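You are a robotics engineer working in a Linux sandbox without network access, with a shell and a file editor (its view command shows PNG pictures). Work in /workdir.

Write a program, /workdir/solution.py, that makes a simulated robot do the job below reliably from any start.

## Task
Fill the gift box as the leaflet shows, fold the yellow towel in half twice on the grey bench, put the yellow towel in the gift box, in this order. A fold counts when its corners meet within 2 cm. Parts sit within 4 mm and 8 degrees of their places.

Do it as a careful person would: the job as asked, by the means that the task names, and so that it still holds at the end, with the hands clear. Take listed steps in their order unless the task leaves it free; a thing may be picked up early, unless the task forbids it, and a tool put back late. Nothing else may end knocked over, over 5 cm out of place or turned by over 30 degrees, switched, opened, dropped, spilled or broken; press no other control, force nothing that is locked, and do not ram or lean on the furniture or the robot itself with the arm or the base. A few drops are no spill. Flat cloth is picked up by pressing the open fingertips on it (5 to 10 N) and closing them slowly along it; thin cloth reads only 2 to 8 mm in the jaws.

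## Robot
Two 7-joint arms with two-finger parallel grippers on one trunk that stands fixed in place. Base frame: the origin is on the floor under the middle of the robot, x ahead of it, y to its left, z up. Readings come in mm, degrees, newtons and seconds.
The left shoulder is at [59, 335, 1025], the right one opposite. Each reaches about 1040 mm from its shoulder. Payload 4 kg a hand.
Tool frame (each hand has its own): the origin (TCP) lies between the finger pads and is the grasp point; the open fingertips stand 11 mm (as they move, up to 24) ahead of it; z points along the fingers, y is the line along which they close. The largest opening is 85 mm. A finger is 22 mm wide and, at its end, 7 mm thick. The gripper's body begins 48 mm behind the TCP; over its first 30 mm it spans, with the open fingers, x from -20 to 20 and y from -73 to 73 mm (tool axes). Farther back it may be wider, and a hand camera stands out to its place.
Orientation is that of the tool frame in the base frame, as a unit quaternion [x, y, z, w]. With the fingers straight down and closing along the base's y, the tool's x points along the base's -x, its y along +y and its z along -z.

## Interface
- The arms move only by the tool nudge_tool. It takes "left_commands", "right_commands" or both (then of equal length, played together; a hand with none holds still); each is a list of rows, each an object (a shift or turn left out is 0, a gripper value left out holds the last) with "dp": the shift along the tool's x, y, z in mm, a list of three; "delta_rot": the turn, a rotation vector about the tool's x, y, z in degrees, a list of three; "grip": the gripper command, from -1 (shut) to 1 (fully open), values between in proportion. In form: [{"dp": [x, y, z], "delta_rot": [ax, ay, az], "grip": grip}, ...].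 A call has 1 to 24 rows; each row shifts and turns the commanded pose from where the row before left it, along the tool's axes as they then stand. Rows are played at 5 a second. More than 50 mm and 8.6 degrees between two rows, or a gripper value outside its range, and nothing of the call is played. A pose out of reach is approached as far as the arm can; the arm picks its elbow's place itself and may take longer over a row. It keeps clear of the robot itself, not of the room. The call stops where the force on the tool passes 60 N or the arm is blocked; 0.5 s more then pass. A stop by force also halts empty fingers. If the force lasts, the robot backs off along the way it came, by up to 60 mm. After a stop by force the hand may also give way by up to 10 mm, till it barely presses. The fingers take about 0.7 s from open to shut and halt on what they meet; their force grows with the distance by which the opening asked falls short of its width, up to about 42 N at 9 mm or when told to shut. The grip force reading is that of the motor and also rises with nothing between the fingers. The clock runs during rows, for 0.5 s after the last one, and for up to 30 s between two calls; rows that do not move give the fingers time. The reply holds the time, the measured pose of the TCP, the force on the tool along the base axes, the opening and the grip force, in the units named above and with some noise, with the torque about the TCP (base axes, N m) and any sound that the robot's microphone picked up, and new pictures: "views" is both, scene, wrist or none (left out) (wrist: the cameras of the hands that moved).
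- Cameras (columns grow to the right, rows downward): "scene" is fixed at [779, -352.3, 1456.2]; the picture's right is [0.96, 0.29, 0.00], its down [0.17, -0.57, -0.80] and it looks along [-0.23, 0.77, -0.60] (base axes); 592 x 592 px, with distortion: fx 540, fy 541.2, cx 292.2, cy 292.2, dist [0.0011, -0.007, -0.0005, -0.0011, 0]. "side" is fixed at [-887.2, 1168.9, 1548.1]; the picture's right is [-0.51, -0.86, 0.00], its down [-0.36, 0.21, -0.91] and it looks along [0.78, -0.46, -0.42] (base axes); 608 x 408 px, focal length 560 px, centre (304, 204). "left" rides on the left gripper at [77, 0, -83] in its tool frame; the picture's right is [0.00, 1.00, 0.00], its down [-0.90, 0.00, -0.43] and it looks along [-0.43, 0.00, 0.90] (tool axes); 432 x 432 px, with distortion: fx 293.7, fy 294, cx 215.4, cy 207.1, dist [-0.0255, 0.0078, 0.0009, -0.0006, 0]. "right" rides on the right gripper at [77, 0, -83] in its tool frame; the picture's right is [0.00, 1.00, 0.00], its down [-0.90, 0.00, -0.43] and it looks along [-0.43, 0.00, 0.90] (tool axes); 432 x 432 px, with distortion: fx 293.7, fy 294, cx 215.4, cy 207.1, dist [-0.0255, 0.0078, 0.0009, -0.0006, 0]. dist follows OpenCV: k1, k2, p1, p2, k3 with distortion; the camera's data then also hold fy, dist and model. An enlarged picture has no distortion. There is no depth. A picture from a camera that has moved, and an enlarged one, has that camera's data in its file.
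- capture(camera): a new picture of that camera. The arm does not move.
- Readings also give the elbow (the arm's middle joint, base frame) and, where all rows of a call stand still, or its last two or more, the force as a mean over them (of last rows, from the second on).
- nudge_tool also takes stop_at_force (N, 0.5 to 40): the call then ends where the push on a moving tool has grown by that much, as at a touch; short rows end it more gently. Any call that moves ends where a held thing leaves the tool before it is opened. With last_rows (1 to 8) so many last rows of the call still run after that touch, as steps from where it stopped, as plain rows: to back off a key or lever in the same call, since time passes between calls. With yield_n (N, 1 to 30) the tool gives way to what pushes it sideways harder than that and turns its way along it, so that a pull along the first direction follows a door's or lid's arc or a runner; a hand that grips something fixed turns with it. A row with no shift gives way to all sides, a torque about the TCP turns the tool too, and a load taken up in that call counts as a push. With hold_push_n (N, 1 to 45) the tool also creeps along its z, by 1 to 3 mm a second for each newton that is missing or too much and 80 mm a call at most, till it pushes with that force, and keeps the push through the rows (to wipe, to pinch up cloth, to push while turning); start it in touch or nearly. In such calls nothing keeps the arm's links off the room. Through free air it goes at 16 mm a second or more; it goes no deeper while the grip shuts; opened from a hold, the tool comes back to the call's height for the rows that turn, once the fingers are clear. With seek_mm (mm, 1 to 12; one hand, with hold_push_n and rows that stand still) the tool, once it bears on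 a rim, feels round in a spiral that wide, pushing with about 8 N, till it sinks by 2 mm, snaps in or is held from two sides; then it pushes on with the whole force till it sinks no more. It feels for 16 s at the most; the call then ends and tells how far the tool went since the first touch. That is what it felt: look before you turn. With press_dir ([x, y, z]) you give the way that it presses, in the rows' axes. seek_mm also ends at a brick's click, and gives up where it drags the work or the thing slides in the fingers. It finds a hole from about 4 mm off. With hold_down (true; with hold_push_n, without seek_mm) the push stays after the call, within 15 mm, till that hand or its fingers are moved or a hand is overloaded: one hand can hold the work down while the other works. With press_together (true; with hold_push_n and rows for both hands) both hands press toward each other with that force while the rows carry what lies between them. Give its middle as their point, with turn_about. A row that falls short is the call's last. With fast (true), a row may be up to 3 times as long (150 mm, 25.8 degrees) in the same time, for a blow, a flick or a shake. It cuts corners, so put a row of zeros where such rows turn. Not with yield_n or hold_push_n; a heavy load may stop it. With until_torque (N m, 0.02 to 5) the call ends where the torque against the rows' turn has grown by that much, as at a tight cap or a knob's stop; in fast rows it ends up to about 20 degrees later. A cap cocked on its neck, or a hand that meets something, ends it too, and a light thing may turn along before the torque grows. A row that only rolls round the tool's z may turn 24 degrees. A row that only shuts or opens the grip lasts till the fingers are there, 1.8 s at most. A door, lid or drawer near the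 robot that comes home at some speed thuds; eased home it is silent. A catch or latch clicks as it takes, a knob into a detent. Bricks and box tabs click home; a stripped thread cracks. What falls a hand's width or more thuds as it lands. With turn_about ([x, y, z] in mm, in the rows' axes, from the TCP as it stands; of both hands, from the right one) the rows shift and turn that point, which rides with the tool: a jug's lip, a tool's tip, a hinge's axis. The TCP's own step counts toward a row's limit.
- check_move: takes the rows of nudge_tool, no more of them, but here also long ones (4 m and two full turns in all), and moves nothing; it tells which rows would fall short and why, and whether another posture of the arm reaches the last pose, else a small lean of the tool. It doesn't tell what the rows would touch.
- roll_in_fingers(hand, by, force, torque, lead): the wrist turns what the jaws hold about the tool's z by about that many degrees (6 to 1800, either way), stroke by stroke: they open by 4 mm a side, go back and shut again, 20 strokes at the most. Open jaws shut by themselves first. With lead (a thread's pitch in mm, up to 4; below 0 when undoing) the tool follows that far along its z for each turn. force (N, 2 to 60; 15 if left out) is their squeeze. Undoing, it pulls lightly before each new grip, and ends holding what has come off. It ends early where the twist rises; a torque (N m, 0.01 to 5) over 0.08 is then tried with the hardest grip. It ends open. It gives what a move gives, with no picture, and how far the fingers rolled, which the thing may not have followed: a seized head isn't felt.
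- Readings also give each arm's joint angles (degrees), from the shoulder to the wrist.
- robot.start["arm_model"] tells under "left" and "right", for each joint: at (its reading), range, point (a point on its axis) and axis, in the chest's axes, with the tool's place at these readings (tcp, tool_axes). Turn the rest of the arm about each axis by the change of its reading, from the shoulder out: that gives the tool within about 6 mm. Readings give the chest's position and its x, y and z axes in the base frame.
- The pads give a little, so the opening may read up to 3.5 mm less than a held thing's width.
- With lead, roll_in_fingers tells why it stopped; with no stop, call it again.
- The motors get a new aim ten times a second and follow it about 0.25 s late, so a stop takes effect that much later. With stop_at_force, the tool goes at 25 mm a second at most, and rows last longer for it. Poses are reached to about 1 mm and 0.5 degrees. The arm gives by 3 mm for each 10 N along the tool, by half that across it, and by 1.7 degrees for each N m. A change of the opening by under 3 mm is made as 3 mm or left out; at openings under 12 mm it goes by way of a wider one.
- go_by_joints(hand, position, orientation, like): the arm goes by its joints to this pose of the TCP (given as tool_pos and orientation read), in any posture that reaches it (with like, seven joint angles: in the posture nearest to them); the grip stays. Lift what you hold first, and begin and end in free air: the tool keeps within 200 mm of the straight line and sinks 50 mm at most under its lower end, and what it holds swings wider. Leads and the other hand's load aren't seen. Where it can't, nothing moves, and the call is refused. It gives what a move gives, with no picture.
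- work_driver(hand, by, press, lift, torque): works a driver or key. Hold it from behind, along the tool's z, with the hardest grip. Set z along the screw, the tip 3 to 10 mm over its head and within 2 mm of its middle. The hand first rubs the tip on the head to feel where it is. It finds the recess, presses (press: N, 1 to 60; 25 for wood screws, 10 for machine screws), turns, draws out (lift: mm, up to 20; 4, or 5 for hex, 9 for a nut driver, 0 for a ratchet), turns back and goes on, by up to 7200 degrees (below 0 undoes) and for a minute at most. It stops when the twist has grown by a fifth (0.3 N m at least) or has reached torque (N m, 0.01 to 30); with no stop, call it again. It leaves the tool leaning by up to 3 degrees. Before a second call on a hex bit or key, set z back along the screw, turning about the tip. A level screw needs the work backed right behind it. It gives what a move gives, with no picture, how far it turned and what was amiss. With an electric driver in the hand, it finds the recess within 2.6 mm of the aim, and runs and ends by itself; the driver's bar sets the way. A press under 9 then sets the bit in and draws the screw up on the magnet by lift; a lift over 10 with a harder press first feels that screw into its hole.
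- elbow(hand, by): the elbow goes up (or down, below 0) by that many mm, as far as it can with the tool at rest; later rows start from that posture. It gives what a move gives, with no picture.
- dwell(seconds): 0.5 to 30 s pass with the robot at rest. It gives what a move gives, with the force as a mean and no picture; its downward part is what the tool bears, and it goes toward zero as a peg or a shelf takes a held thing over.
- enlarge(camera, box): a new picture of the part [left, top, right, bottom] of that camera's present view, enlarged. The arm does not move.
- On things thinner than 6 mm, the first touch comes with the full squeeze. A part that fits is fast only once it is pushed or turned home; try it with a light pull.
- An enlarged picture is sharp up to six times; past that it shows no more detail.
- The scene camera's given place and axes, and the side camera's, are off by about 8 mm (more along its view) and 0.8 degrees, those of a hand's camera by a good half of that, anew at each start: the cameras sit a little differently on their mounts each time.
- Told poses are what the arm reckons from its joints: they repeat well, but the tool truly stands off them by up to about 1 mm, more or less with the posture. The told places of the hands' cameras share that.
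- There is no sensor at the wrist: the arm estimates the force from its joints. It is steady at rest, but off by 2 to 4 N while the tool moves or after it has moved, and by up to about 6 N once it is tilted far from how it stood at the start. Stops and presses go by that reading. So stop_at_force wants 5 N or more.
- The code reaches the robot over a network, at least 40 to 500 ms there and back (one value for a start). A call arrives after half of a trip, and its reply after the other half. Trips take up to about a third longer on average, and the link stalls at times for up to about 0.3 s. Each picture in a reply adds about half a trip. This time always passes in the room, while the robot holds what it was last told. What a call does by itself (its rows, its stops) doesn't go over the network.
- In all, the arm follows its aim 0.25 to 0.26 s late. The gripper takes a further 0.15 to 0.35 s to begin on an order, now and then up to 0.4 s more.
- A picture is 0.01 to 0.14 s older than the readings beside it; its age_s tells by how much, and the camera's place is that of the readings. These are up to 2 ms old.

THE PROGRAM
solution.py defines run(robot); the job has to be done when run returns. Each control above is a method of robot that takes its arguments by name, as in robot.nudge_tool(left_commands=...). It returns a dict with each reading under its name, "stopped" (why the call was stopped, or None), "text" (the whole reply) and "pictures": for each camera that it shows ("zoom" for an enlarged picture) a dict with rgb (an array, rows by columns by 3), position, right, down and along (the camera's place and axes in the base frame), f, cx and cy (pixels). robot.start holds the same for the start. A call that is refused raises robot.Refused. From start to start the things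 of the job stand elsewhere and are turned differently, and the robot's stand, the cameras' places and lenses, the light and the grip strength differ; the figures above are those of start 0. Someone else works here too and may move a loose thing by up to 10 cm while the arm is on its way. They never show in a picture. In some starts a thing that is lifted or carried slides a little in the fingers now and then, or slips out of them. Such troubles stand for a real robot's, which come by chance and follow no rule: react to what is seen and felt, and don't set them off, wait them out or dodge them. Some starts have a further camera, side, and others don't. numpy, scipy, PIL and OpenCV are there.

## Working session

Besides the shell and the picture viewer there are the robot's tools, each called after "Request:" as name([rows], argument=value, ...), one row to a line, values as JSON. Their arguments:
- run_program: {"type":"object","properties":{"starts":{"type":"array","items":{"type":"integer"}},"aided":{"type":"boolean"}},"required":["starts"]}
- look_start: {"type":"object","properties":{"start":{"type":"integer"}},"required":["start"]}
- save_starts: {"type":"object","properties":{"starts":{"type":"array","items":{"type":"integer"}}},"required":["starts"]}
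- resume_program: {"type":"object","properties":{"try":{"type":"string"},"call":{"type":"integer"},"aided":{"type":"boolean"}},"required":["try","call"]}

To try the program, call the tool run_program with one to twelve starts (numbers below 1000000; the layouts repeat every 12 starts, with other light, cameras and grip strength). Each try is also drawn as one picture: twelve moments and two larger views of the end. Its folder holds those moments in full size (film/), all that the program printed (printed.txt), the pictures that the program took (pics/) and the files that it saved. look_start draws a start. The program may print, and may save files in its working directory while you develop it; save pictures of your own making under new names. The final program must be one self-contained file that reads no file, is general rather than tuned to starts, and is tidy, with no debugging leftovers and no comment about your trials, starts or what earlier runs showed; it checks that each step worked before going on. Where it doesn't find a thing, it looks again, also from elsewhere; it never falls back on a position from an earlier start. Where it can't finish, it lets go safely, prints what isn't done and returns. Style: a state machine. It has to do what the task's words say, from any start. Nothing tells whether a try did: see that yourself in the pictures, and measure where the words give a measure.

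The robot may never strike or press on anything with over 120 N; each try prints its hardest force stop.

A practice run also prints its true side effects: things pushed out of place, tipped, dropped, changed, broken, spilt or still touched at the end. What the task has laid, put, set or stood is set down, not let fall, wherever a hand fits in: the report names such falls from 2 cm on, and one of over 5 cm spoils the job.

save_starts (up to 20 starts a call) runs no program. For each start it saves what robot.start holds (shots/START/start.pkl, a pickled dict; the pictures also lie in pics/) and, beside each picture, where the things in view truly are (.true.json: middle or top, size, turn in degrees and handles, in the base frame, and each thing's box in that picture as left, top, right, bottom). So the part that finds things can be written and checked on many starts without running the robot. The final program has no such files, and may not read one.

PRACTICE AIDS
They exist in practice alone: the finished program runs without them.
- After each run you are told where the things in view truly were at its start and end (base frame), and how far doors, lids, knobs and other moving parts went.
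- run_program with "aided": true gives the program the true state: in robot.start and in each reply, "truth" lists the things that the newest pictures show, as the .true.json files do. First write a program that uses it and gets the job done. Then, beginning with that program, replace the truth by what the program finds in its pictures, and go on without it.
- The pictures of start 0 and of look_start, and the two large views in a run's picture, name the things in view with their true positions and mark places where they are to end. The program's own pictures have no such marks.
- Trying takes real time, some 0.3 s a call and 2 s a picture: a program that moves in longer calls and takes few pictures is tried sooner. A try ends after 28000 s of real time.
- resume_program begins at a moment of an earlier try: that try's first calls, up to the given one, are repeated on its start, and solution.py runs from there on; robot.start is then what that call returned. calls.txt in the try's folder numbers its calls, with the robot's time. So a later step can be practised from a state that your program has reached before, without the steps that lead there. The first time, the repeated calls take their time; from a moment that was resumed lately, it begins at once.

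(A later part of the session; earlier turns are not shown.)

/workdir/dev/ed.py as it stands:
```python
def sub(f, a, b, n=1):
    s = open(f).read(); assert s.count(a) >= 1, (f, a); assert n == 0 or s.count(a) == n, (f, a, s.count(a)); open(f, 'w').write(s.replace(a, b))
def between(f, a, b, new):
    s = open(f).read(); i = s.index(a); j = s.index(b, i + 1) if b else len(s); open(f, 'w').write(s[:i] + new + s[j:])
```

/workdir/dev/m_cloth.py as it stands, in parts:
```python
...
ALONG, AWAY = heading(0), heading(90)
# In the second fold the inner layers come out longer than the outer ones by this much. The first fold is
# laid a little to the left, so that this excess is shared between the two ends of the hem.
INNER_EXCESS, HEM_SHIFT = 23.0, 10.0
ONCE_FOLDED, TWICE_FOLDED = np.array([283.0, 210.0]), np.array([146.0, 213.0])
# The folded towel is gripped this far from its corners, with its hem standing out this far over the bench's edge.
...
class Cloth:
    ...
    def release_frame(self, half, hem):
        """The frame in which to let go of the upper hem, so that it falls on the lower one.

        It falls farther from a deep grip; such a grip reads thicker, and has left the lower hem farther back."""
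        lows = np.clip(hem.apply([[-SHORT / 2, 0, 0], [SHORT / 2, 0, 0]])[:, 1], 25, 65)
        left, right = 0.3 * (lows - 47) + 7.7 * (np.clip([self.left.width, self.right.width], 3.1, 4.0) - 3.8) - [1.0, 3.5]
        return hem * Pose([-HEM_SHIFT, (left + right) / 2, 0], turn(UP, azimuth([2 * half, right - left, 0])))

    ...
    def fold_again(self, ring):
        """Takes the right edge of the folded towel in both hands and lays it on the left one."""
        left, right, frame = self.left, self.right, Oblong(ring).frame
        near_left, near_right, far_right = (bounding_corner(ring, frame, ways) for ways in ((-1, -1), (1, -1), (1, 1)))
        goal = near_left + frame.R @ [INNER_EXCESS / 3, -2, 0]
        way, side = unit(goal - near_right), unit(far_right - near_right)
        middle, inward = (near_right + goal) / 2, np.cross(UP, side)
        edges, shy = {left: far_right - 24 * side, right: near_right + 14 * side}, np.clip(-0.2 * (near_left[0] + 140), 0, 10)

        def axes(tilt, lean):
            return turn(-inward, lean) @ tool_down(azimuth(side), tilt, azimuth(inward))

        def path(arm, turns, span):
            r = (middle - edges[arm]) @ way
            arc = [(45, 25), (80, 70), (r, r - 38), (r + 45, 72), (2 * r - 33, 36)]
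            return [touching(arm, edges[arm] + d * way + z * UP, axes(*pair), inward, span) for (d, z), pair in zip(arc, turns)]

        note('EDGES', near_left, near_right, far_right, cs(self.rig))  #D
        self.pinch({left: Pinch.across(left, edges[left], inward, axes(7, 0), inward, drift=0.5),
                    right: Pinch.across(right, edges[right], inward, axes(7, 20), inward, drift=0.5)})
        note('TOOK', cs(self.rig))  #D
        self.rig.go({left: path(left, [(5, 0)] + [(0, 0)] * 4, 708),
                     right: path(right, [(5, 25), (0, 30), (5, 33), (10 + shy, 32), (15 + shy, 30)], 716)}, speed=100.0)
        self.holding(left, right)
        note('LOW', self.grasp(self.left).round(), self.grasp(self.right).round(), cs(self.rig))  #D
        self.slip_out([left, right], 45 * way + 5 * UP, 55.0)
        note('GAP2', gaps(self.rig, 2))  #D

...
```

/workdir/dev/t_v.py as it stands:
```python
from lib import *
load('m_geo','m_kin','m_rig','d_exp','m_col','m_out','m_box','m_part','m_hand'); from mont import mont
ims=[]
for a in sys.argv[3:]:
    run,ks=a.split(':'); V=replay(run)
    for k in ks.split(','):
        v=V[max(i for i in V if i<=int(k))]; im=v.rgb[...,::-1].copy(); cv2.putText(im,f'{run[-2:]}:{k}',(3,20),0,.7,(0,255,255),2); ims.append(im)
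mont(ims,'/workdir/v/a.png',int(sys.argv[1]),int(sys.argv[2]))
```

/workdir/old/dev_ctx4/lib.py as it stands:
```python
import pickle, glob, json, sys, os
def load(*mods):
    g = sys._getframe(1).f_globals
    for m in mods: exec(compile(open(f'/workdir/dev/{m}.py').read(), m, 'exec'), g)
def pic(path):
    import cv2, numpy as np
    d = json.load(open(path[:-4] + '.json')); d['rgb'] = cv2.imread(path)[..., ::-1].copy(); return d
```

View /workdir/v/a.png

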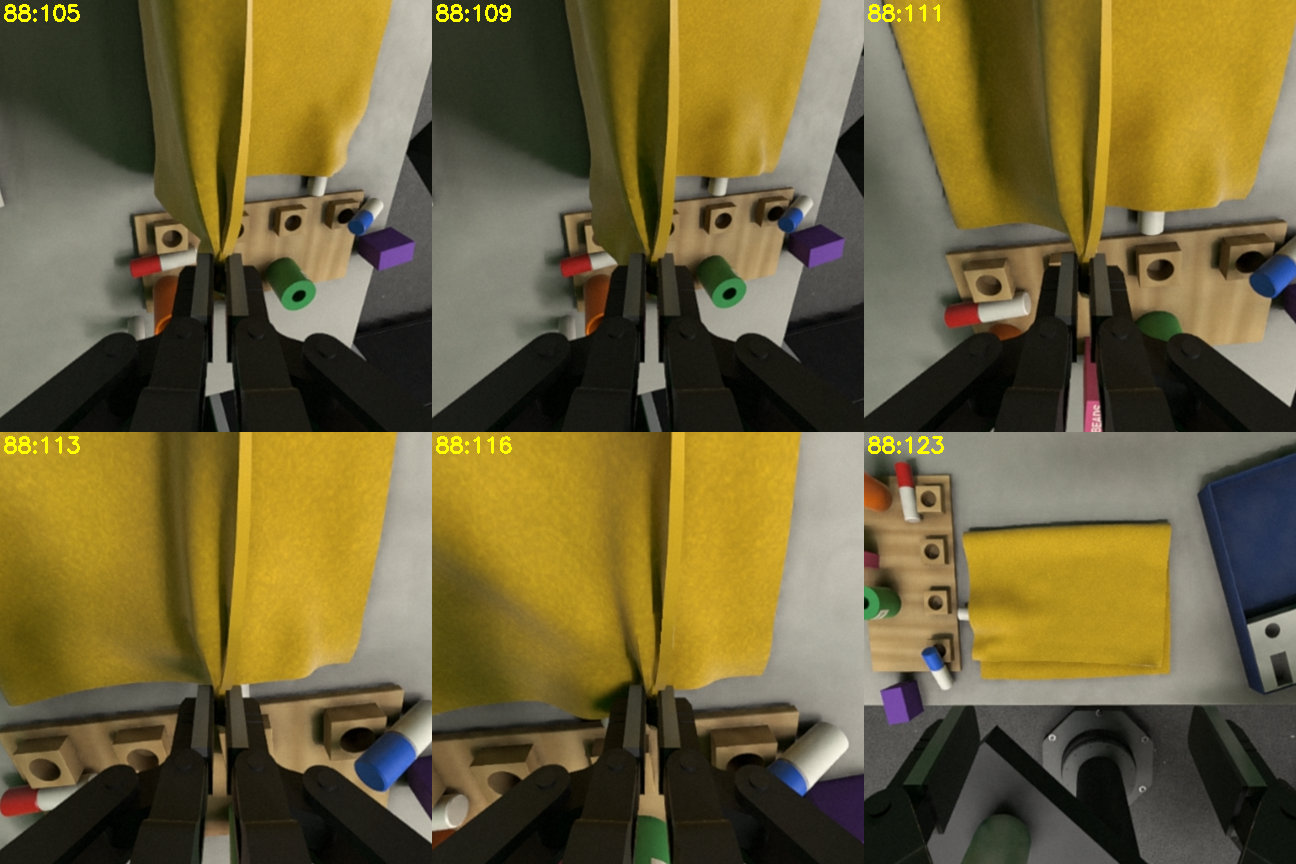

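```bash
cd /workdir/dev; cat t_fold3.py; python3 t_fold3.py '04[78]*' ; python3 t_fold.py '04[78]*'
```

```text
from t_fold import *
I=lambda x:str(np.round(x).astype(int).tolist()).replace(' ','')
V=lambda l,k:[np.array(eval(x)) for x in re.findall(r'\[-?\d[^\[\]]*\]',l[l.index(k):])]
for F in folds(sys.argv[1]):
    if 'GAP2' not in F: continue
    t=C(F['near']); up=list(np.argsort(t[:,1])[:2]); up.sort(key=lambda i:t[i,0]); low=[{0:1,1:0,2:3,3:2}[i] for i in up]
    UL,UR=up; LL,LR=low
    e=F['EDGES'][0]; nl,nr,fr=V(e,'EDGES')[:3]; c=C(e); tk=C(F['TOOK'][1]); lo=F['LOW'][1]; g=V(lo,'LOW')[1]; cl=C(lo); c2=C(F['GAP2'][0])
    pg=V(F['PINCH'][3],'PINCH')[0]; w=F['PINCH'][3].split()[5]
    ob=[l[l.index('OBLONG'):] for l in F['OBLONG']]
    sz=lambda o:I(V(o,'OBLONG')[1])+I(V(o,'OBLONG')[2])
    print(F['run'][-10:],'x',round(nl[0]),'yaw',round(np.degrees(np.arctan2(*(nr-nl)[1::-1]))),'nl',I((nl-c[LL])[:2]),'nr',I((nr-c[LR])[:2]),'pg',I((pg-c[LR])[:2]),'w',w,'tkLR',I(tk[LR]-pg),'g-LL',I((g-c[LL])[:2]),'lowLR',I(cl[LR]-g),'UR',I(cl[UR]-g),'LLmv',I((c2[LL]-c[LL])[:2]),'out',I((c2[LR]-g)[:2]),I((c2[UR]-g)[:2]),'|',F['GAP2'][0].split()[4],sz(ob[0]),sz(ob[1]) if len(ob)>1 else '')
47_start72 x -162 yaw -1 nl [-9,-6] nr [0,-10] pg [-34,9] w 7.2 tkLR [0,-3,4] g-LL [33,6] lowLR [2,-4,3] UR [8,-10,21] LLmv [-20,2] out [-42,-4] [-59,-9] | 17 [283,208][289,216] [146,208][148,213]
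47_start73 x -62 yaw 0 nl [-14,0] nr [1,-16] pg [-34,1] w 6.1 tkLR [1,2,0] g-LL [27,12] lowLR [1,2,0] UR [6,-17,19] LLmv [-13,3] out [-37,2] [-50,-14] | 21 [284,209][289,215] [146,208][148,214]
47_start78 x -118 yaw -3 nl [-8,-1] nr [-1,-13] pg [-35,8] w 6.5 tkLR [2,0,0] g-LL [32,7] lowLR [2,0,0] UR [7,-17,20] LLmv [-14,8] out [-37,2] [-51,-11] | 19 [282,207][290,214] [145,210][148,218]
47_start80 x -177 yaw -3 nl [-11,-4] nr [1,-3] pg [-32,17] w 7.3 tkLR [3,-11,0] g-LL [28,5] lowLR [4,-10,-2] UR [9,-9,21] LLmv [-19,2] out [-43,-8] [-57,-2] | 15 [281,209][289,212] [146,214][150,217]
47_start81 x -141 yaw -1 nl [-9,-1] nr [0,-10] pg [-35,7] w 6.5 tkLR [3,-3,-1] g-LL [31,10] lowLR [2,-3,-3] UR [4,-14,13] LLmv [-9,3] out [-35,-4] [-47,-10] | 14 [282,209][288,216] [143,208][146,213]
47_start82 x -78 yaw -1 nl [-10,0] nr [-2,-8] pg [-37,8] w 7.2 tkLR [3,-5,2] g-LL [32,12] lowLR [2,-6,-1] UR [6,-13,23] LLmv [-15,0] out [-42,-8] [-57,-13] | 16 [282,210][289,214] [144,209][149,212]
48_start89 x -125 yaw 0 nl [-12,-2] nr [-2,-3] pg [-36,15] w 7.1 tkLR [4,-10,1] g-LL [27,9] lowLR [3,-8,0] UR [6,-11,23] LLmv [-14,0] out [-36,-10] [-49,-11] | 13 [283,209][292,212] [146,211][149,214]
48_start91 x -96 yaw 1 nl [-10,-3] nr [0,-6] pg [-35,10] w 6.5 tkLR [2,-7,-1] g-LL [29,9] lowLR [3,-7,-2] UR [8,-12,23] LLmv [-16,1] out [-39,-8] [-54,-12] | 15 [283,209][289,213] [146,209][150,212]
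047_start72@356 hem0y[59,49] low-grasp L[-12,0] R[13,-2] grasp-lowerC L[6,32] R[-22,19] gap1 L[-5,-4] R[-10,-8] g2 17 [[-3,-5],[-6,-5],[11,0]] g3 18
047_start73@346 hem0y[49,63] low-grasp L[-7,-1] R[12,0] grasp-lowerC L[4,30] R[-21,17] gap1 L[-10,3] R[-12,-16] g2 21 [[-9,3],[-10,-5],[3,11]] g3 15
047_start78@337 hem0y[48,47] low-grasp L[-14,0] R[11,-3] grasp-lowerC L[8,29] R[-22,22] gap1 L[-5,1] R[-12,-12] g2 19 [[-5,1],[-5,-12],[9,1]] g3 20
047_start80@429 hem0y[62,37] low-grasp L[-8,2] R[13,-4] grasp-lowerC L[5,32] R[-21,21] gap1 L[-5,3] R[-10,4] g2 15 [[-5,2],[-10,1],[4,-5]] g3 17
047_start81@365 hem0y[46,51] low-grasp L[-15,-1] R[14,-3] grasp-lowerC L[7,30] R[-23,20] gap1 L[-7,3] R[-10,-8] g2 14 [[-5,3],[-7,-3],[5,3]] g3 14
047_start82@397 hem0y[47,51] low-grasp L[-11,0] R[14,-1] grasp-lowerC L[5,30] R[-22,18] gap1 L[-6,4] R[-9,-7] g2 16 [[-7,5],[-10,-1],[5,4]] g3 16
048_start88@94 hem0y[78,57] low-grasp L[-12,1] R[5,2] grasp-lowerC L[5,57] R[-25,23] gap1 L[-10,30] R[-17,12]
048_start88@199 hem0y[66,53] low-grasp L[-14,0] R[10,-3] grasp-lowerC L[1,56] R[-28,21] gap1 L[-13,31] R[-21,10]
048_start89@97 hem0y[49,47] low-grasp L[-11,0] R[12,-2] grasp-lowerC L[6,28] R[-23,26] gap1 L[-5,2] R[-11,-2] g2 13 [[-5,2],[-8,-2],[5,-1]] g3 21
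048_start91@98 hem0y[45,50] low-grasp L[-13,-1] R[13,-2] grasp-lowerC L[4,27] R[-22,21] gap1 L[-6,0] R[-9,-6] g2 15 [[-7,-1],[-9,-4],[6,0]] g3 15
```

```bash
cd /workdir/dev; cat t_fold.py | head -30; cat t_fold4.py; python3 t_fold4.py '04[4-8]*'; cat t_fold5.py | head -20
```

```text
import glob,re,sys,numpy as np
def C(l): return np.array(eval(l[l.rindex('[['):l.rindex(']]')+2]),float)
def folds(pat):
    for d in sorted(glob.glob(f'/workdir/runs/{pat}')):
        L=[l for l in open(d+'/log.txt').read().split('\n') if '  . ' not in l and '  ! ' not in l]
        F=None
        for l in L:
            w=l.split()
            if len(w)<3: continue
            if w[2]=='NEAR' and 'None' not in l:
                if F and 'GAP1' in F: yield F
                F={'run':d[-11:].strip('/'),'call':w[0][1:],'near':l}
            elif F is not None: F.setdefault(w[2],[]).append(l)
        if F and 'GAP1' in F: yield F
if __name__=='__main__':
  for F in folds(sys.argv[1]):
    try: c=C(F['GAP1'][0])
    except Exception: continue
    t=C(F['TOOK'][0]); up=list(np.argsort(t[:,1])[:2]); up.sort(key=lambda i:t[i,0]); low=[{0:1,1:0,2:3,3:2}[i] for i in up]
    h=C(F['HEM'][0]); lo=F['LOW'][0]; g=[np.array(eval(x)) for x in re.findall(r'\[-?\d[^\[\]]*\]',lo[lo.index('LOW'):])[:2]]; cl=C(lo)
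    I=lambda x:str(np.round(x).astype(int).tolist()).replace(' ','')
    s=f"{F['run']}@{F['call']} hem0y{I(h[low,1])} low-grasp L{I((cl[up[0]]-g[0])[:2])} R{I((cl[up[1]]-g[1])[:2])} grasp-lowerC L{I((g[0]-cl[low[0]])[:2])} R{I((g[1]-cl[low[1]])[:2])} gap1 L{I((c[up[0]]-c[low[0]])[:2])} R{I((c[up[1]]-c[low[1]])[:2])}"
    if 'GAP2' in F:
        c2=C(F['GAP2'][0]); s+=f" g2 {F['GAP2'][0].split()[4]} "+I((c2[[up[0],up[1],low[1]]]-c2[low[0]])[:,:2])
    if 'GAP3' in F: s+=' g3 '+F['GAP3'][0].split()[4]
    print(s)
from t_fold import *
I=lambda x:str(np.round(x).astype(int).tolist()).replace(' ','')
V=lambda l,k:[np.array(eval(x)) for x in re.findall(r'\[-?\d[^\[\]]*\]',l[l.index(k):])]
for F in folds(sys.argv[1]):
    t=C(F['near']); up=list(np.argsort(t[:,1])[:2]); up.sort(key=lambda i:t[i,0]); low=[{0:1,1:0,2:3,3:2}[i] for i in up]
    UL,UR=up; LL,LR=low; o=[UL,UR,LR]
    ob=[l[l.index('OBLONG'):] for l in F.get('OBLONG',[])]; sz=lambda o:I(V(o,'OBLONG')[1])+I(V(o,'OBLONG')[2])
    def rel(l,first=True):
        s=l[l.index('[['):]; c=np.array(eval(s[:s.index(']]')+2]),float) if first else C(l); return I((c[o]-c[LL])[:,:2])
    if 'GAP3' not in F:
        if 'GAP2' not in F and ob: print(F['run'][-10:],'once only',sz(ob[0]))
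        continue
    print(F['run'][-10:],'g2',rel(F['GAP2'][0]),'stack',rel(F['STACK'][0]),'hang',F['LEG'][1].split('worst')[1].split()[0],'box',rel(F['GAP3'][0],False),F['GAP3'][0].split()[4],'z',I(C(F['GAP3'][0])[[LL,UL,UR,LR],2]),sz(ob[-1]))
44_start62 g2 [[-9,5],[0,-5],[13,2]] stack [[-11,4],[-4,-2],[7,10]] hang 31 box [[-10,13],[-2,3],[8,9]] 19 z [5,7,12,21] [142,212][150,216]
44_start64 once only [283,211][288,213]
44_start65 g2 [[-7,4],[-6,-2],[8,-1]] stack [[-12,4],[-12,0],[1,6]] hang 29 box [[-9,11],[-10,9],[4,7]] 14 z [3,8,15,22] [146,217][149,220]
44_start69 once only [289,206][334,222]
47_start72 g2 [[-3,-5],[-6,-5],[11,0]] stack [[-8,-5],[-15,-3],[0,11]] hang 36 box [[-7,7],[-11,9],[7,9]] 18 z [3,8,18,23] [150,211][151,218]
47_start73 g2 [[-9,3],[-10,-5],[3,11]] stack [[-14,2],[-17,0],[-4,19]] hang 41 box [[-12,5],[-13,3],[1,9]] 15 z [3,10,16,26] [145,211][149,214]
47_start78 g2 [[-5,1],[-5,-12],[9,1]] stack [[-9,0],[-11,-9],[0,8]] hang 38 box [[-11,17],[-15,9],[-3,19]] 20 z [3,6,17,26] [148,208][151,215]
47_start80 g2 [[-5,2],[-10,1],[4,-5]] stack [[-9,4],[-12,2],[4,6]] hang 32 box [[-7,9],[-9,5],[6,-3]] 17 z [7,8,13,22] [144,211][148,216]
47_start81 g2 [[-5,3],[-7,-3],[5,3]] stack [[-8,2],[-11,0],[3,14]] hang 36 box [[-9,6],[-12,6],[2,6]] 14 z [3,7,14,28] [145,216][150,220]
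47_start82 g2 [[-7,5],[-10,-1],[5,4]] stack [[-9,4],[-12,1],[3,16]] hang 40 box [[-6,8],[-8,6],[9,4]] 16 z [3,8,14,27] [148,212][151,218]
48_start88 once only [285,217][289,219]
48_start88 once only [288,217][295,220]
48_start89 g2 [[-5,2],[-8,-2],[5,-1]] stack [[-10,2],[-14,-1],[-3,5]] hang 29 box [[-13,16],[-17,13],[-3,12]] 21 z [4,8,16,23] [148,217][150,223]
48_start91 g2 [[-7,-1],[-9,-4],[6,0]] stack [[-10,-2],[-13,-1],[2,6]] hang 33 box [[-10,11],[-11,11],[4,8]] 15 z [4,9,19,25] [149,214][151,220]
from t_fold import *
I=lambda x:str(np.round(x).astype(int).tolist()).replace(' ','')
V=lambda l,k:[np.array(eval(x)) for x in re.findall(r'\[-?\d[^\[\]]*\]',l[l.index(k):])]
def first(l): s=l[l.index('[['):]; return np.array(eval(s[:s.index(']]')+2]),float)
for F in folds(sys.argv[1]):
    if 'GAP3' not in F: continue
    t=C(F['near']); up=list(np.argsort(t[:,1])[:2]); up.sort(key=lambda i:t[i,0]); low=[{0:1,1:0,2:3,3:2}[i] for i in up]
    UL,UR=up; LL,LR=low; o=[LL,UL,UR,LR]
    a,b=first(F['GAP3'][0]),C(F['GAP3'][0])
    import pickle
    log=pickle.load(open(glob.glob('/workdir/runs/*'+F['run'])[0]+'/log.pkl','rb'))
    bx=[x for n,k,r in log for x in r.get('truth',[]) if x['name']=='gift box' and 'centre' in x][-1]; best=None
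    for y in (bx['yaw']+45,bx['yaw']+225):
        c,s=np.cos(np.radians(y)),np.sin(np.radians(y)); R=np.array([[c,-s,0],[s,c,0],[0,0,1]]); d=(b-a@R); cen=np.array(bx['centre'])@np.array([[.7071,.7071,0],[-.7071,.7071,0],[0,0,1]])-[0,510,0]
        e=np.abs(d.mean(0)[:2]+(cen@R)[:2])[1]
        if best is None or e<best[0]: best=e,R,d.mean(0)
    _,R,d=best; g=V(F['LEG'][2],'LEG')[0]@R+d; l3=first(F['LEG'][2])@R+d
    st=first(F['STACK'][0]); g1=V(F['LEG'][1],'LEG')[0]
    print(F['run'][-10:],'w',F['STACK'][0].split()[3],'stack',I(st[o][:,1:]),'grasp',I(g),'before',I(l3[o]),'after',I(b[o]))
```

```bash
cd /workdir/dev; cat m_out.py; ./lo 048_start87 168 183 200; python3 t_v.py 3 432 048_start87:170,178,180
```

```text
# ---------------------------------------------------------------- seeing the towel

SHORT, LONG = 280.0, 420.0


def towel_mask(view, board):
    """The towel's pixels. Pale ones count too, but not before the wooden board, if its pose is given."""
    r, g, b = np.moveaxis(balanced(view), 2, 0)
    depth, hue = (g - b) / (g + 15), (g - b) / np.maximum(r - b, 1.0)
    sure = (depth > 0.5) & (hue > 0.55) & (hue < 1.4)
    likely = sure | ((depth > 0.2) & (hue > 0.68) & (hue < 1.4))
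    likely |= (depth > 0.17) & (hue > 0.55) & (hue < 1.4) & (ndimage.distance_transform_edt(~ndimage.binary_opening(likely)) < 6)
    if board:
        x, y, _ = np.moveaxis(board.local(view.on_level(np.moveaxis(np.indices(view.size), 0, 2).swapaxes(0, 1), 15.0)), 2, 0)
        likely &= (depth > 0.42) | (np.abs(x) > 78) | (np.abs(y) > 155)
    labels, _ = ndimage.label(cv2.morphologyEx(likely.astype(np.uint8), cv2.MORPH_OPEN, np.ones((3, 3))))
    votes = np.bincount(labels[sure & (labels > 0)], minlength=2)
    if votes.max() < 60:
        raise Trouble("the towel is not in view")
    return ndimage.binary_fill_holes(labels == votes.argmax())


def contour(mask):
    return max(cv2.findContours(mask.astype(np.uint8), cv2.RETR_EXTERNAL, cv2.CHAIN_APPROX_NONE)[0], key=len)[:, 0].astype(float)


def resample(points, step):
    closed = np.vstack([points, points[:1]])
    s = np.concatenate([[0], np.cumsum(np.linalg.norm(np.diff(closed, axis=0), axis=1))])
    t = np.arange(0, s[-1], step)
    return np.column_stack([np.interp(t, s, closed[:, i]) for i in range(points.shape[1])])


def outline(view, z, board=None):
    points = view.on_level(ndimage.gaussian_filter1d(contour(towel_mask(view, board)), 1.2, axis=0, mode="wrap"), z)
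    if cv2.contourArea(points[:, :2].astype(np.float32), oriented=True) < 0:
        points = points[::-1]
    return resample(points, 2.0)


class Tip:
    """A convex corner of an outline, with the two edges that leave it."""

    def __init__(self, ring, i):
        self.edges, self.runs, self.paths, middles, self.bend = [], [], [], [], 0.0
        for way in (1, -1):
            path = ring[(i + way * np.arange(min(170, len(ring) // 2))) % len(ring)]
            near = path[3:17]
            d = np.linalg.svd(near - near.mean(axis=0))[2][0]
            d = d * np.sign(d @ (near[-1] - near[0]))
            self.bend = max(self.bend, np.abs((near - near.mean(axis=0)) @ np.cross(UP, d)).max())
            n = 17
            while n < len(path):
                chord = unit(path[n] - path[3])
                if np.abs((path[3:n] - path[3]) @ np.cross(UP, chord)).max() > 2.0 + 0.05 * n:
                    break
                n += 1
            self.edges.append(d), self.runs.append(2.0 * max(n - 3, 10)), self.paths.append(path), middles.append(near.mean(axis=0))
        self.angle = angle_between(*self.edges)
        t = np.linalg.lstsq(np.column_stack([self.edges[0], -self.edges[1]]), middles[1] - middles[0], rcond=None)[0]
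        self.p = middles[0] + t[0] * self.edges[0]
        self.blunt = norm(self.p - ring[i])
        if self.blunt > 5:
            self.p = ring[i]
        self.inward = unit(unit(self.paths[0][14] - self.p) + unit(self.paths[1][14] - self.p))
        self.flaw = abs(self.angle - 90) / 12 + max(0, self.blunt - 2.5) / 2 + max(0, self.bend - 0.8) / 1.0

    def squareness(self):
        """The way the first edge runs, if the corner is square: from the straight parts of both edges."""
        ways = []
        for path, run, square in zip(self.paths, self.runs, (0, -90)):
            line = path[4:int(min(run, 130) / 2)]
            way = np.linalg.svd(line - line.mean(axis=0))[2][0]
            ways.append(heading(azimuth(way * (way @ (line[-1] - line[0]))) + square) * len(line) ** 3)
        return unit(sum(ways))


def tips(ring):
    ahead, behind = unit(np.roll(ring, -8, axis=0) - ring), unit(ring - np.roll(ring, 8, axis=0))
    bend = np.degrees(np.arctan2(np.cross(behind, ahead)[:, 2], (behind * ahead).sum(axis=1)))
    peaks = np.flatnonzero((bend == ndimage.maximum_filter1d(bend, 13, mode="wrap")) & (bend > 45))
    return [Tip(ring, i) for i in peaks]


def near_end(ring):
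    """The tips at the left and the right end of the side of the outline that faces the robot."""
    front = [t for t in tips(ring) if t.p[1] < ring[:, 1].min() + 110]
    if not front:
        return None, None
    return min(front, key=lambda t: 0.7 * t.p[1] + t.p[0]), min(front, key=lambda t: 0.7 * t.p[1] - t.p[0])


def near_hem(ring):
    """The ends of a whole short hem that lies flat, in one layer, and faces the robot; None if there is none."""
    a, b = near_end(ring)
    if a is None or cv2.contourArea(ring[:, :2].astype(np.float32)) < 0.55 * SHORT * LONG or not SHORT - 20 < norm(b.p - a.p) < SHORT + 25:
        return None
    hem = Pose(a.p, turn(UP, azimuth(b.p - a.p)))
    x, y, _ = hem.local(ring).T
    front = (x > 20) & (x < SHORT - 20) & (y < 50)
    sides = [(y > 15) & (y < 80) & (np.abs(x - end) < 60) for end in (0, SHORT)]
    if min(side.sum() for side in sides) < 15 or np.ptp(y[front]) > 14 or max(np.ptp(x[side]) for side in sides) > 20:
        return None
    slope, start = np.polyfit(x[front], y[front], 1)
    ends = [np.median(x[side & (y < 45)]) for side in sides]
    return [hem.apply([end, start + slope * end, 0]) for end in ends] if abs(ends[1] - ends[0] - SHORT) < 14 else None


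class Oblong:
    """The rectangle that fits an outline: its frame at the near left corner, its size, and how well it is filled."""

    def __init__(self, ring):
        flat = ring[:, :2].astype(np.float32)
        R = turn(UP, (cv2.minAreaRect(flat)[2] + 45) % 90 - 45)
        for _ in range(2):
            local = ring @ R
            low, high = local.min(axis=0), local.max(axis=0)
            inner = (local > low + 0.12 * (high - low)) & (local < high - 0.12 * (high - low))
            lower = local < (low + high) / 2
            sides = [[local[inner[:, 1 - i] & (lower[:, i] == first)] for first in (True, False)] for i in (0, 1)]
            slopes = [np.polyfit(side[:, 1 - i], side[:, i], 1)[0] * (1 if i else -1) for i in (0, 1) for side in sides[i]]
            R, fitted = R @ turn(UP, math.degrees(np.median(slopes))), R
        low, high = ([np.median(sides[i][k][:, i]) for i in (0, 1)] for k in (0, 1))
        self.frame, self.size = Pose(fitted @ [*low, 0.0], fitted), np.subtract(high, low)
        self.overall = np.ptp(local[:, :2], axis=0)
        self.fill = cv2.contourArea(flat) / self.overall.prod()

    def measures(self, size, longer, slack=14.0):
        """Whether it is a neat stack of this size, with no layer standing out by more than `slack`.

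        Hems that miss each other make it longer, by half as much; `longer` is how much of that may be."""
        note('OBLONG', self.frame.p, azimuth(self.frame.R[:, 0]), self.size, self.overall, f'{self.fill:.3f}')  #D
        return np.abs(self.size - size).max() < 10 and self.size[1] < size[1] + longer and (self.overall - size).max() < slack and self.fill > 0.88


def bounding_corner(ring, frame, ways):
    """The corner of the box round the outline's layers, at the end that these signs of the frame's x and y point to."""
    local = (frame.local(ring) * [*ways, 1])[:, :2]
    near = local[np.abs(local - local[local.sum(axis=1).argmax()]).max(axis=1) < 32]
    return frame.apply([*(np.percentile(near, 92, axis=0) * ways), 0.0])
[168 349.9] PINCH left w 4 [-4,237,26] lean 0.3 c3[-65,-6,-23] 60
[174 361.9] TIPS (-61,97 f5.2 d308 c3[4,-1,2]) (-5,85 f1 d262 c1[-1,2,-1])
[176 364.6] TIPS (-113,99 f24.5 d349 c3[10,-4,4]) (-49,96 f1.1 d298 c1[-3,2,-1])
[178 367.4] TIPS (2,178 f1.2 d318 c0[-17,12,0])
[180 370.1] TROUBLE take_ends the towel is not in view
```

View /workdir/v/a.png

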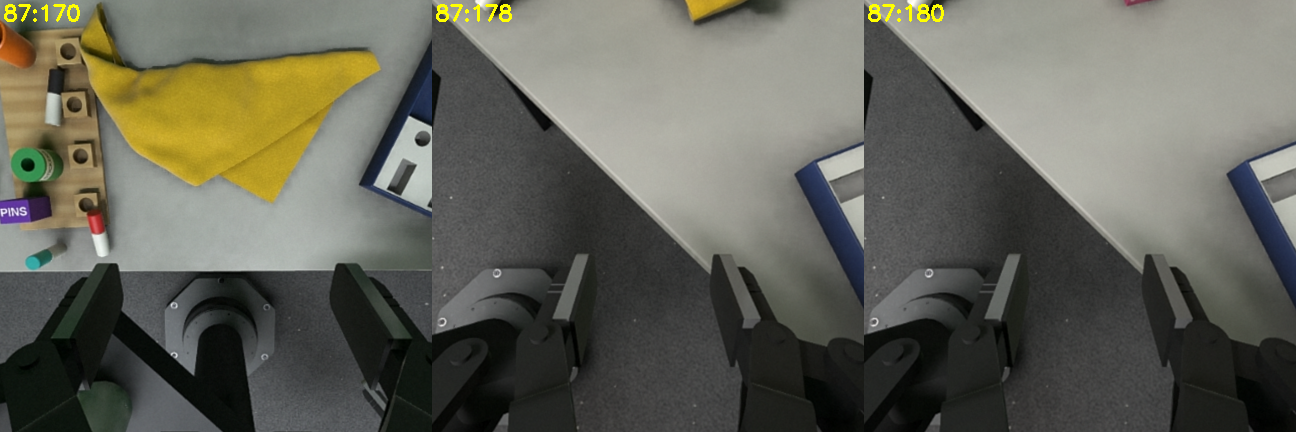

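```bash
cd /workdir/dev; python3 - <<'E'
from ed import *
sub('m_cloth.py','''# In the second fold the inner layers come out longer than the outer ones by this much. The first fold is
# laid a little to the left, so that this excess is shared between the two ends of the hem.
INNER_EXCESS, HEM_SHIFT = 23.0, 10.0
''','''# In the second fold the inner layers come out longer than the outer ones. To share that excess between the
# corners, the first fold is laid this far to the left, and the second one stops this far short.
HEM_SHIFT, EDGE_SHORT = 10.0, 9.0
''')
sub('m_cloth.py','[INNER_EXCESS / 3, -2, 0]','[EDGE_SHORT, -3, 0]')
sub('m_cloth.py','- [1.0, 3.5]','- [4.5, 3.5]')
sub('m_cloth.py','np.array([283.0, 210.0])','np.array([283.0, 211.0])')
E
grep -n INNER_EXCESS m_*.py; cat mj d_lim.py d_rec.py; python3 final.py /tmp/final.py; ./mj d_lim.py; tail -30 /workdir/solution.py
```

```text
#!/bin/sh
# dev build of the whole job; extra files (overrides) go after m_job.py
/workdir/dev/mk m_col.py m_out.py m_box.py m_part.py m_hand.py m_plan.py m_pack.py m_cloth.py m_job.py "$@"
REAL_LIMIT = 3500


import pickle, time as _time, traceback
class TimeUp(BaseException): pass
class Recorder:
    def __init__(s, robot):
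        s._r, s.start, s.Refused, s.log, s.n = robot, robot.start, robot.Refused, [], 0
        s.log.append(('start', {}, s.strip(robot.start))); s.t0 = _time.time()
        s.f = open('log.txt', 'w'); s.clock = 0
    def strip(s, r):
        r = dict(r); r['pictures'] = {k: {a: b for a, b in p.items() if a != 'rgb'} for k, p in r.get('pictures', {}).items()}
        return r
    def note(s, *a):
        s.f.write(f'[{s.n} {s.clock:.1f}] ' + ' '.join(str(np.round(x, 1).tolist()) if isinstance(x, (np.ndarray, float)) else str(x) for x in a) + '\n'); s.f.flush()
    def __getattr__(s, name):
        def f(**kw):
            t = _time.time()
            if t - s.t0 > globals().get('REAL_LIMIT', 1300): raise TimeUp()
            try: r = getattr(s._r, name)(**kw)
            except s.Refused as e:
                s.note('REFUSED', name, str(e)[:300]); raise
            s.n += 1; s.clock = r.get('clock', s.clock)
            s.log.append((name, kw, s.strip(r)))
            hands = [h for h in ('left', 'right') if h + '_commands' in kw or kw.get('hand') == h]
            msg = ' '.join(f"{h[0]}{r[h+'_tool_pos']} w{r[h+'_width']} F{r[h+'_force']} J{[round(a) for a in r[h+'_joint angles']]}" for h in hands if h + '_tool_pos' in r)
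            opt = {k: v for k, v in kw.items() if not k.endswith('commands') and k not in ('position', 'orientation', 'like', 'hand')}
            s.note('  .', name[:5], opt or '', msg, r['stopped'] or '', r.get('sound', '') or '', f'({_time.time()-t:.0f}s)')
            odd = [l for l in r['text'].split('\n') if not l.startswith(('clock', 'left_', 'right_', 'chest', 'taken')) and 'joints allow' not in l and 'stops so far' not in l and 'times; it' not in l and l != r['stopped']]
            if odd: s.note('  !', odd)
            return r
        return f
    def save(s):
        s.note('real', _time.time() - s.t0)
        pickle.dump(s.log, open('log.pkl', 'wb'))
note = None
def run(robot, _run=run):
    global note
    rec = Recorder(robot); note = rec.note
    try: _run(rec)
    except TimeUp: print('time up')
    except Exception:
        rec.note(traceback.format_exc()); print(traceback.format_exc()[-80:])
    finally: rec.save()
unused []
unknown set()
/tmp/final.py 2443 lines, longest 157
        s.f.write(f'[{s.n} {s.clock:.1f}] ' + ' '.join(str(np.round(x, 1).tolist()) if isinstance(x, (np.ndarray, float)) else str(x) for x in a) + '\n'); s.f.flush()
    def __getattr__(s, name):
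        def f(**kw):
            t = _time.time()
            if t - s.t0 > globals().get('REAL_LIMIT', 1300): raise TimeUp()
            try: r = getattr(s._r, name)(**kw)
            except s.Refused as e:
                s.note('REFUSED', name, str(e)[:300]); raise
            s.n += 1; s.clock = r.get('clock', s.clock)
            s.log.append((name, kw, s.strip(r)))
            hands = [h for h in ('left', 'right') if h + '_commands' in kw or kw.get('hand') == h]
            msg = ' '.join(f"{h[0]}{r[h+'_tool_pos']} w{r[h+'_width']} F{r[h+'_force']} J{[round(a) for a in r[h+'_joint angles']]}" for h in hands if h + '_tool_pos' in r)
            opt = {k: v for k, v in kw.items() if not k.endswith('commands') and k not in ('position', 'orientation', 'like', 'hand')}
            s.note('  .', name[:5], opt or '', msg, r['stopped'] or '', r.get('sound', '') or '', f'({_time.time()-t:.0f}s)')
            odd = [l for l in r['text'].split('\n') if not l.startswith(('clock', 'left_', 'right_', 'chest', 'taken')) and 'joints allow' not in l and 'stops so far' not in l and 'times; it' not in l and l != r['stopped']]
            if odd: s.note('  !', odd)
            return r
        return f
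    def save(s):
        s.note('real', _time.time() - s.t0)
        pickle.dump(s.log, open('log.pkl', 'wb'))
note = None
def run(robot, _run=run):
    global note
    rec = Recorder(robot); note = rec.note
    try: _run(rec)
    except TimeUp: print('time up')
    except Exception:
        rec.note(traceback.format_exc()); print(traceback.format_exc()[-80:])
    finally: rec.save()
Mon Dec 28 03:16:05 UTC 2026
```

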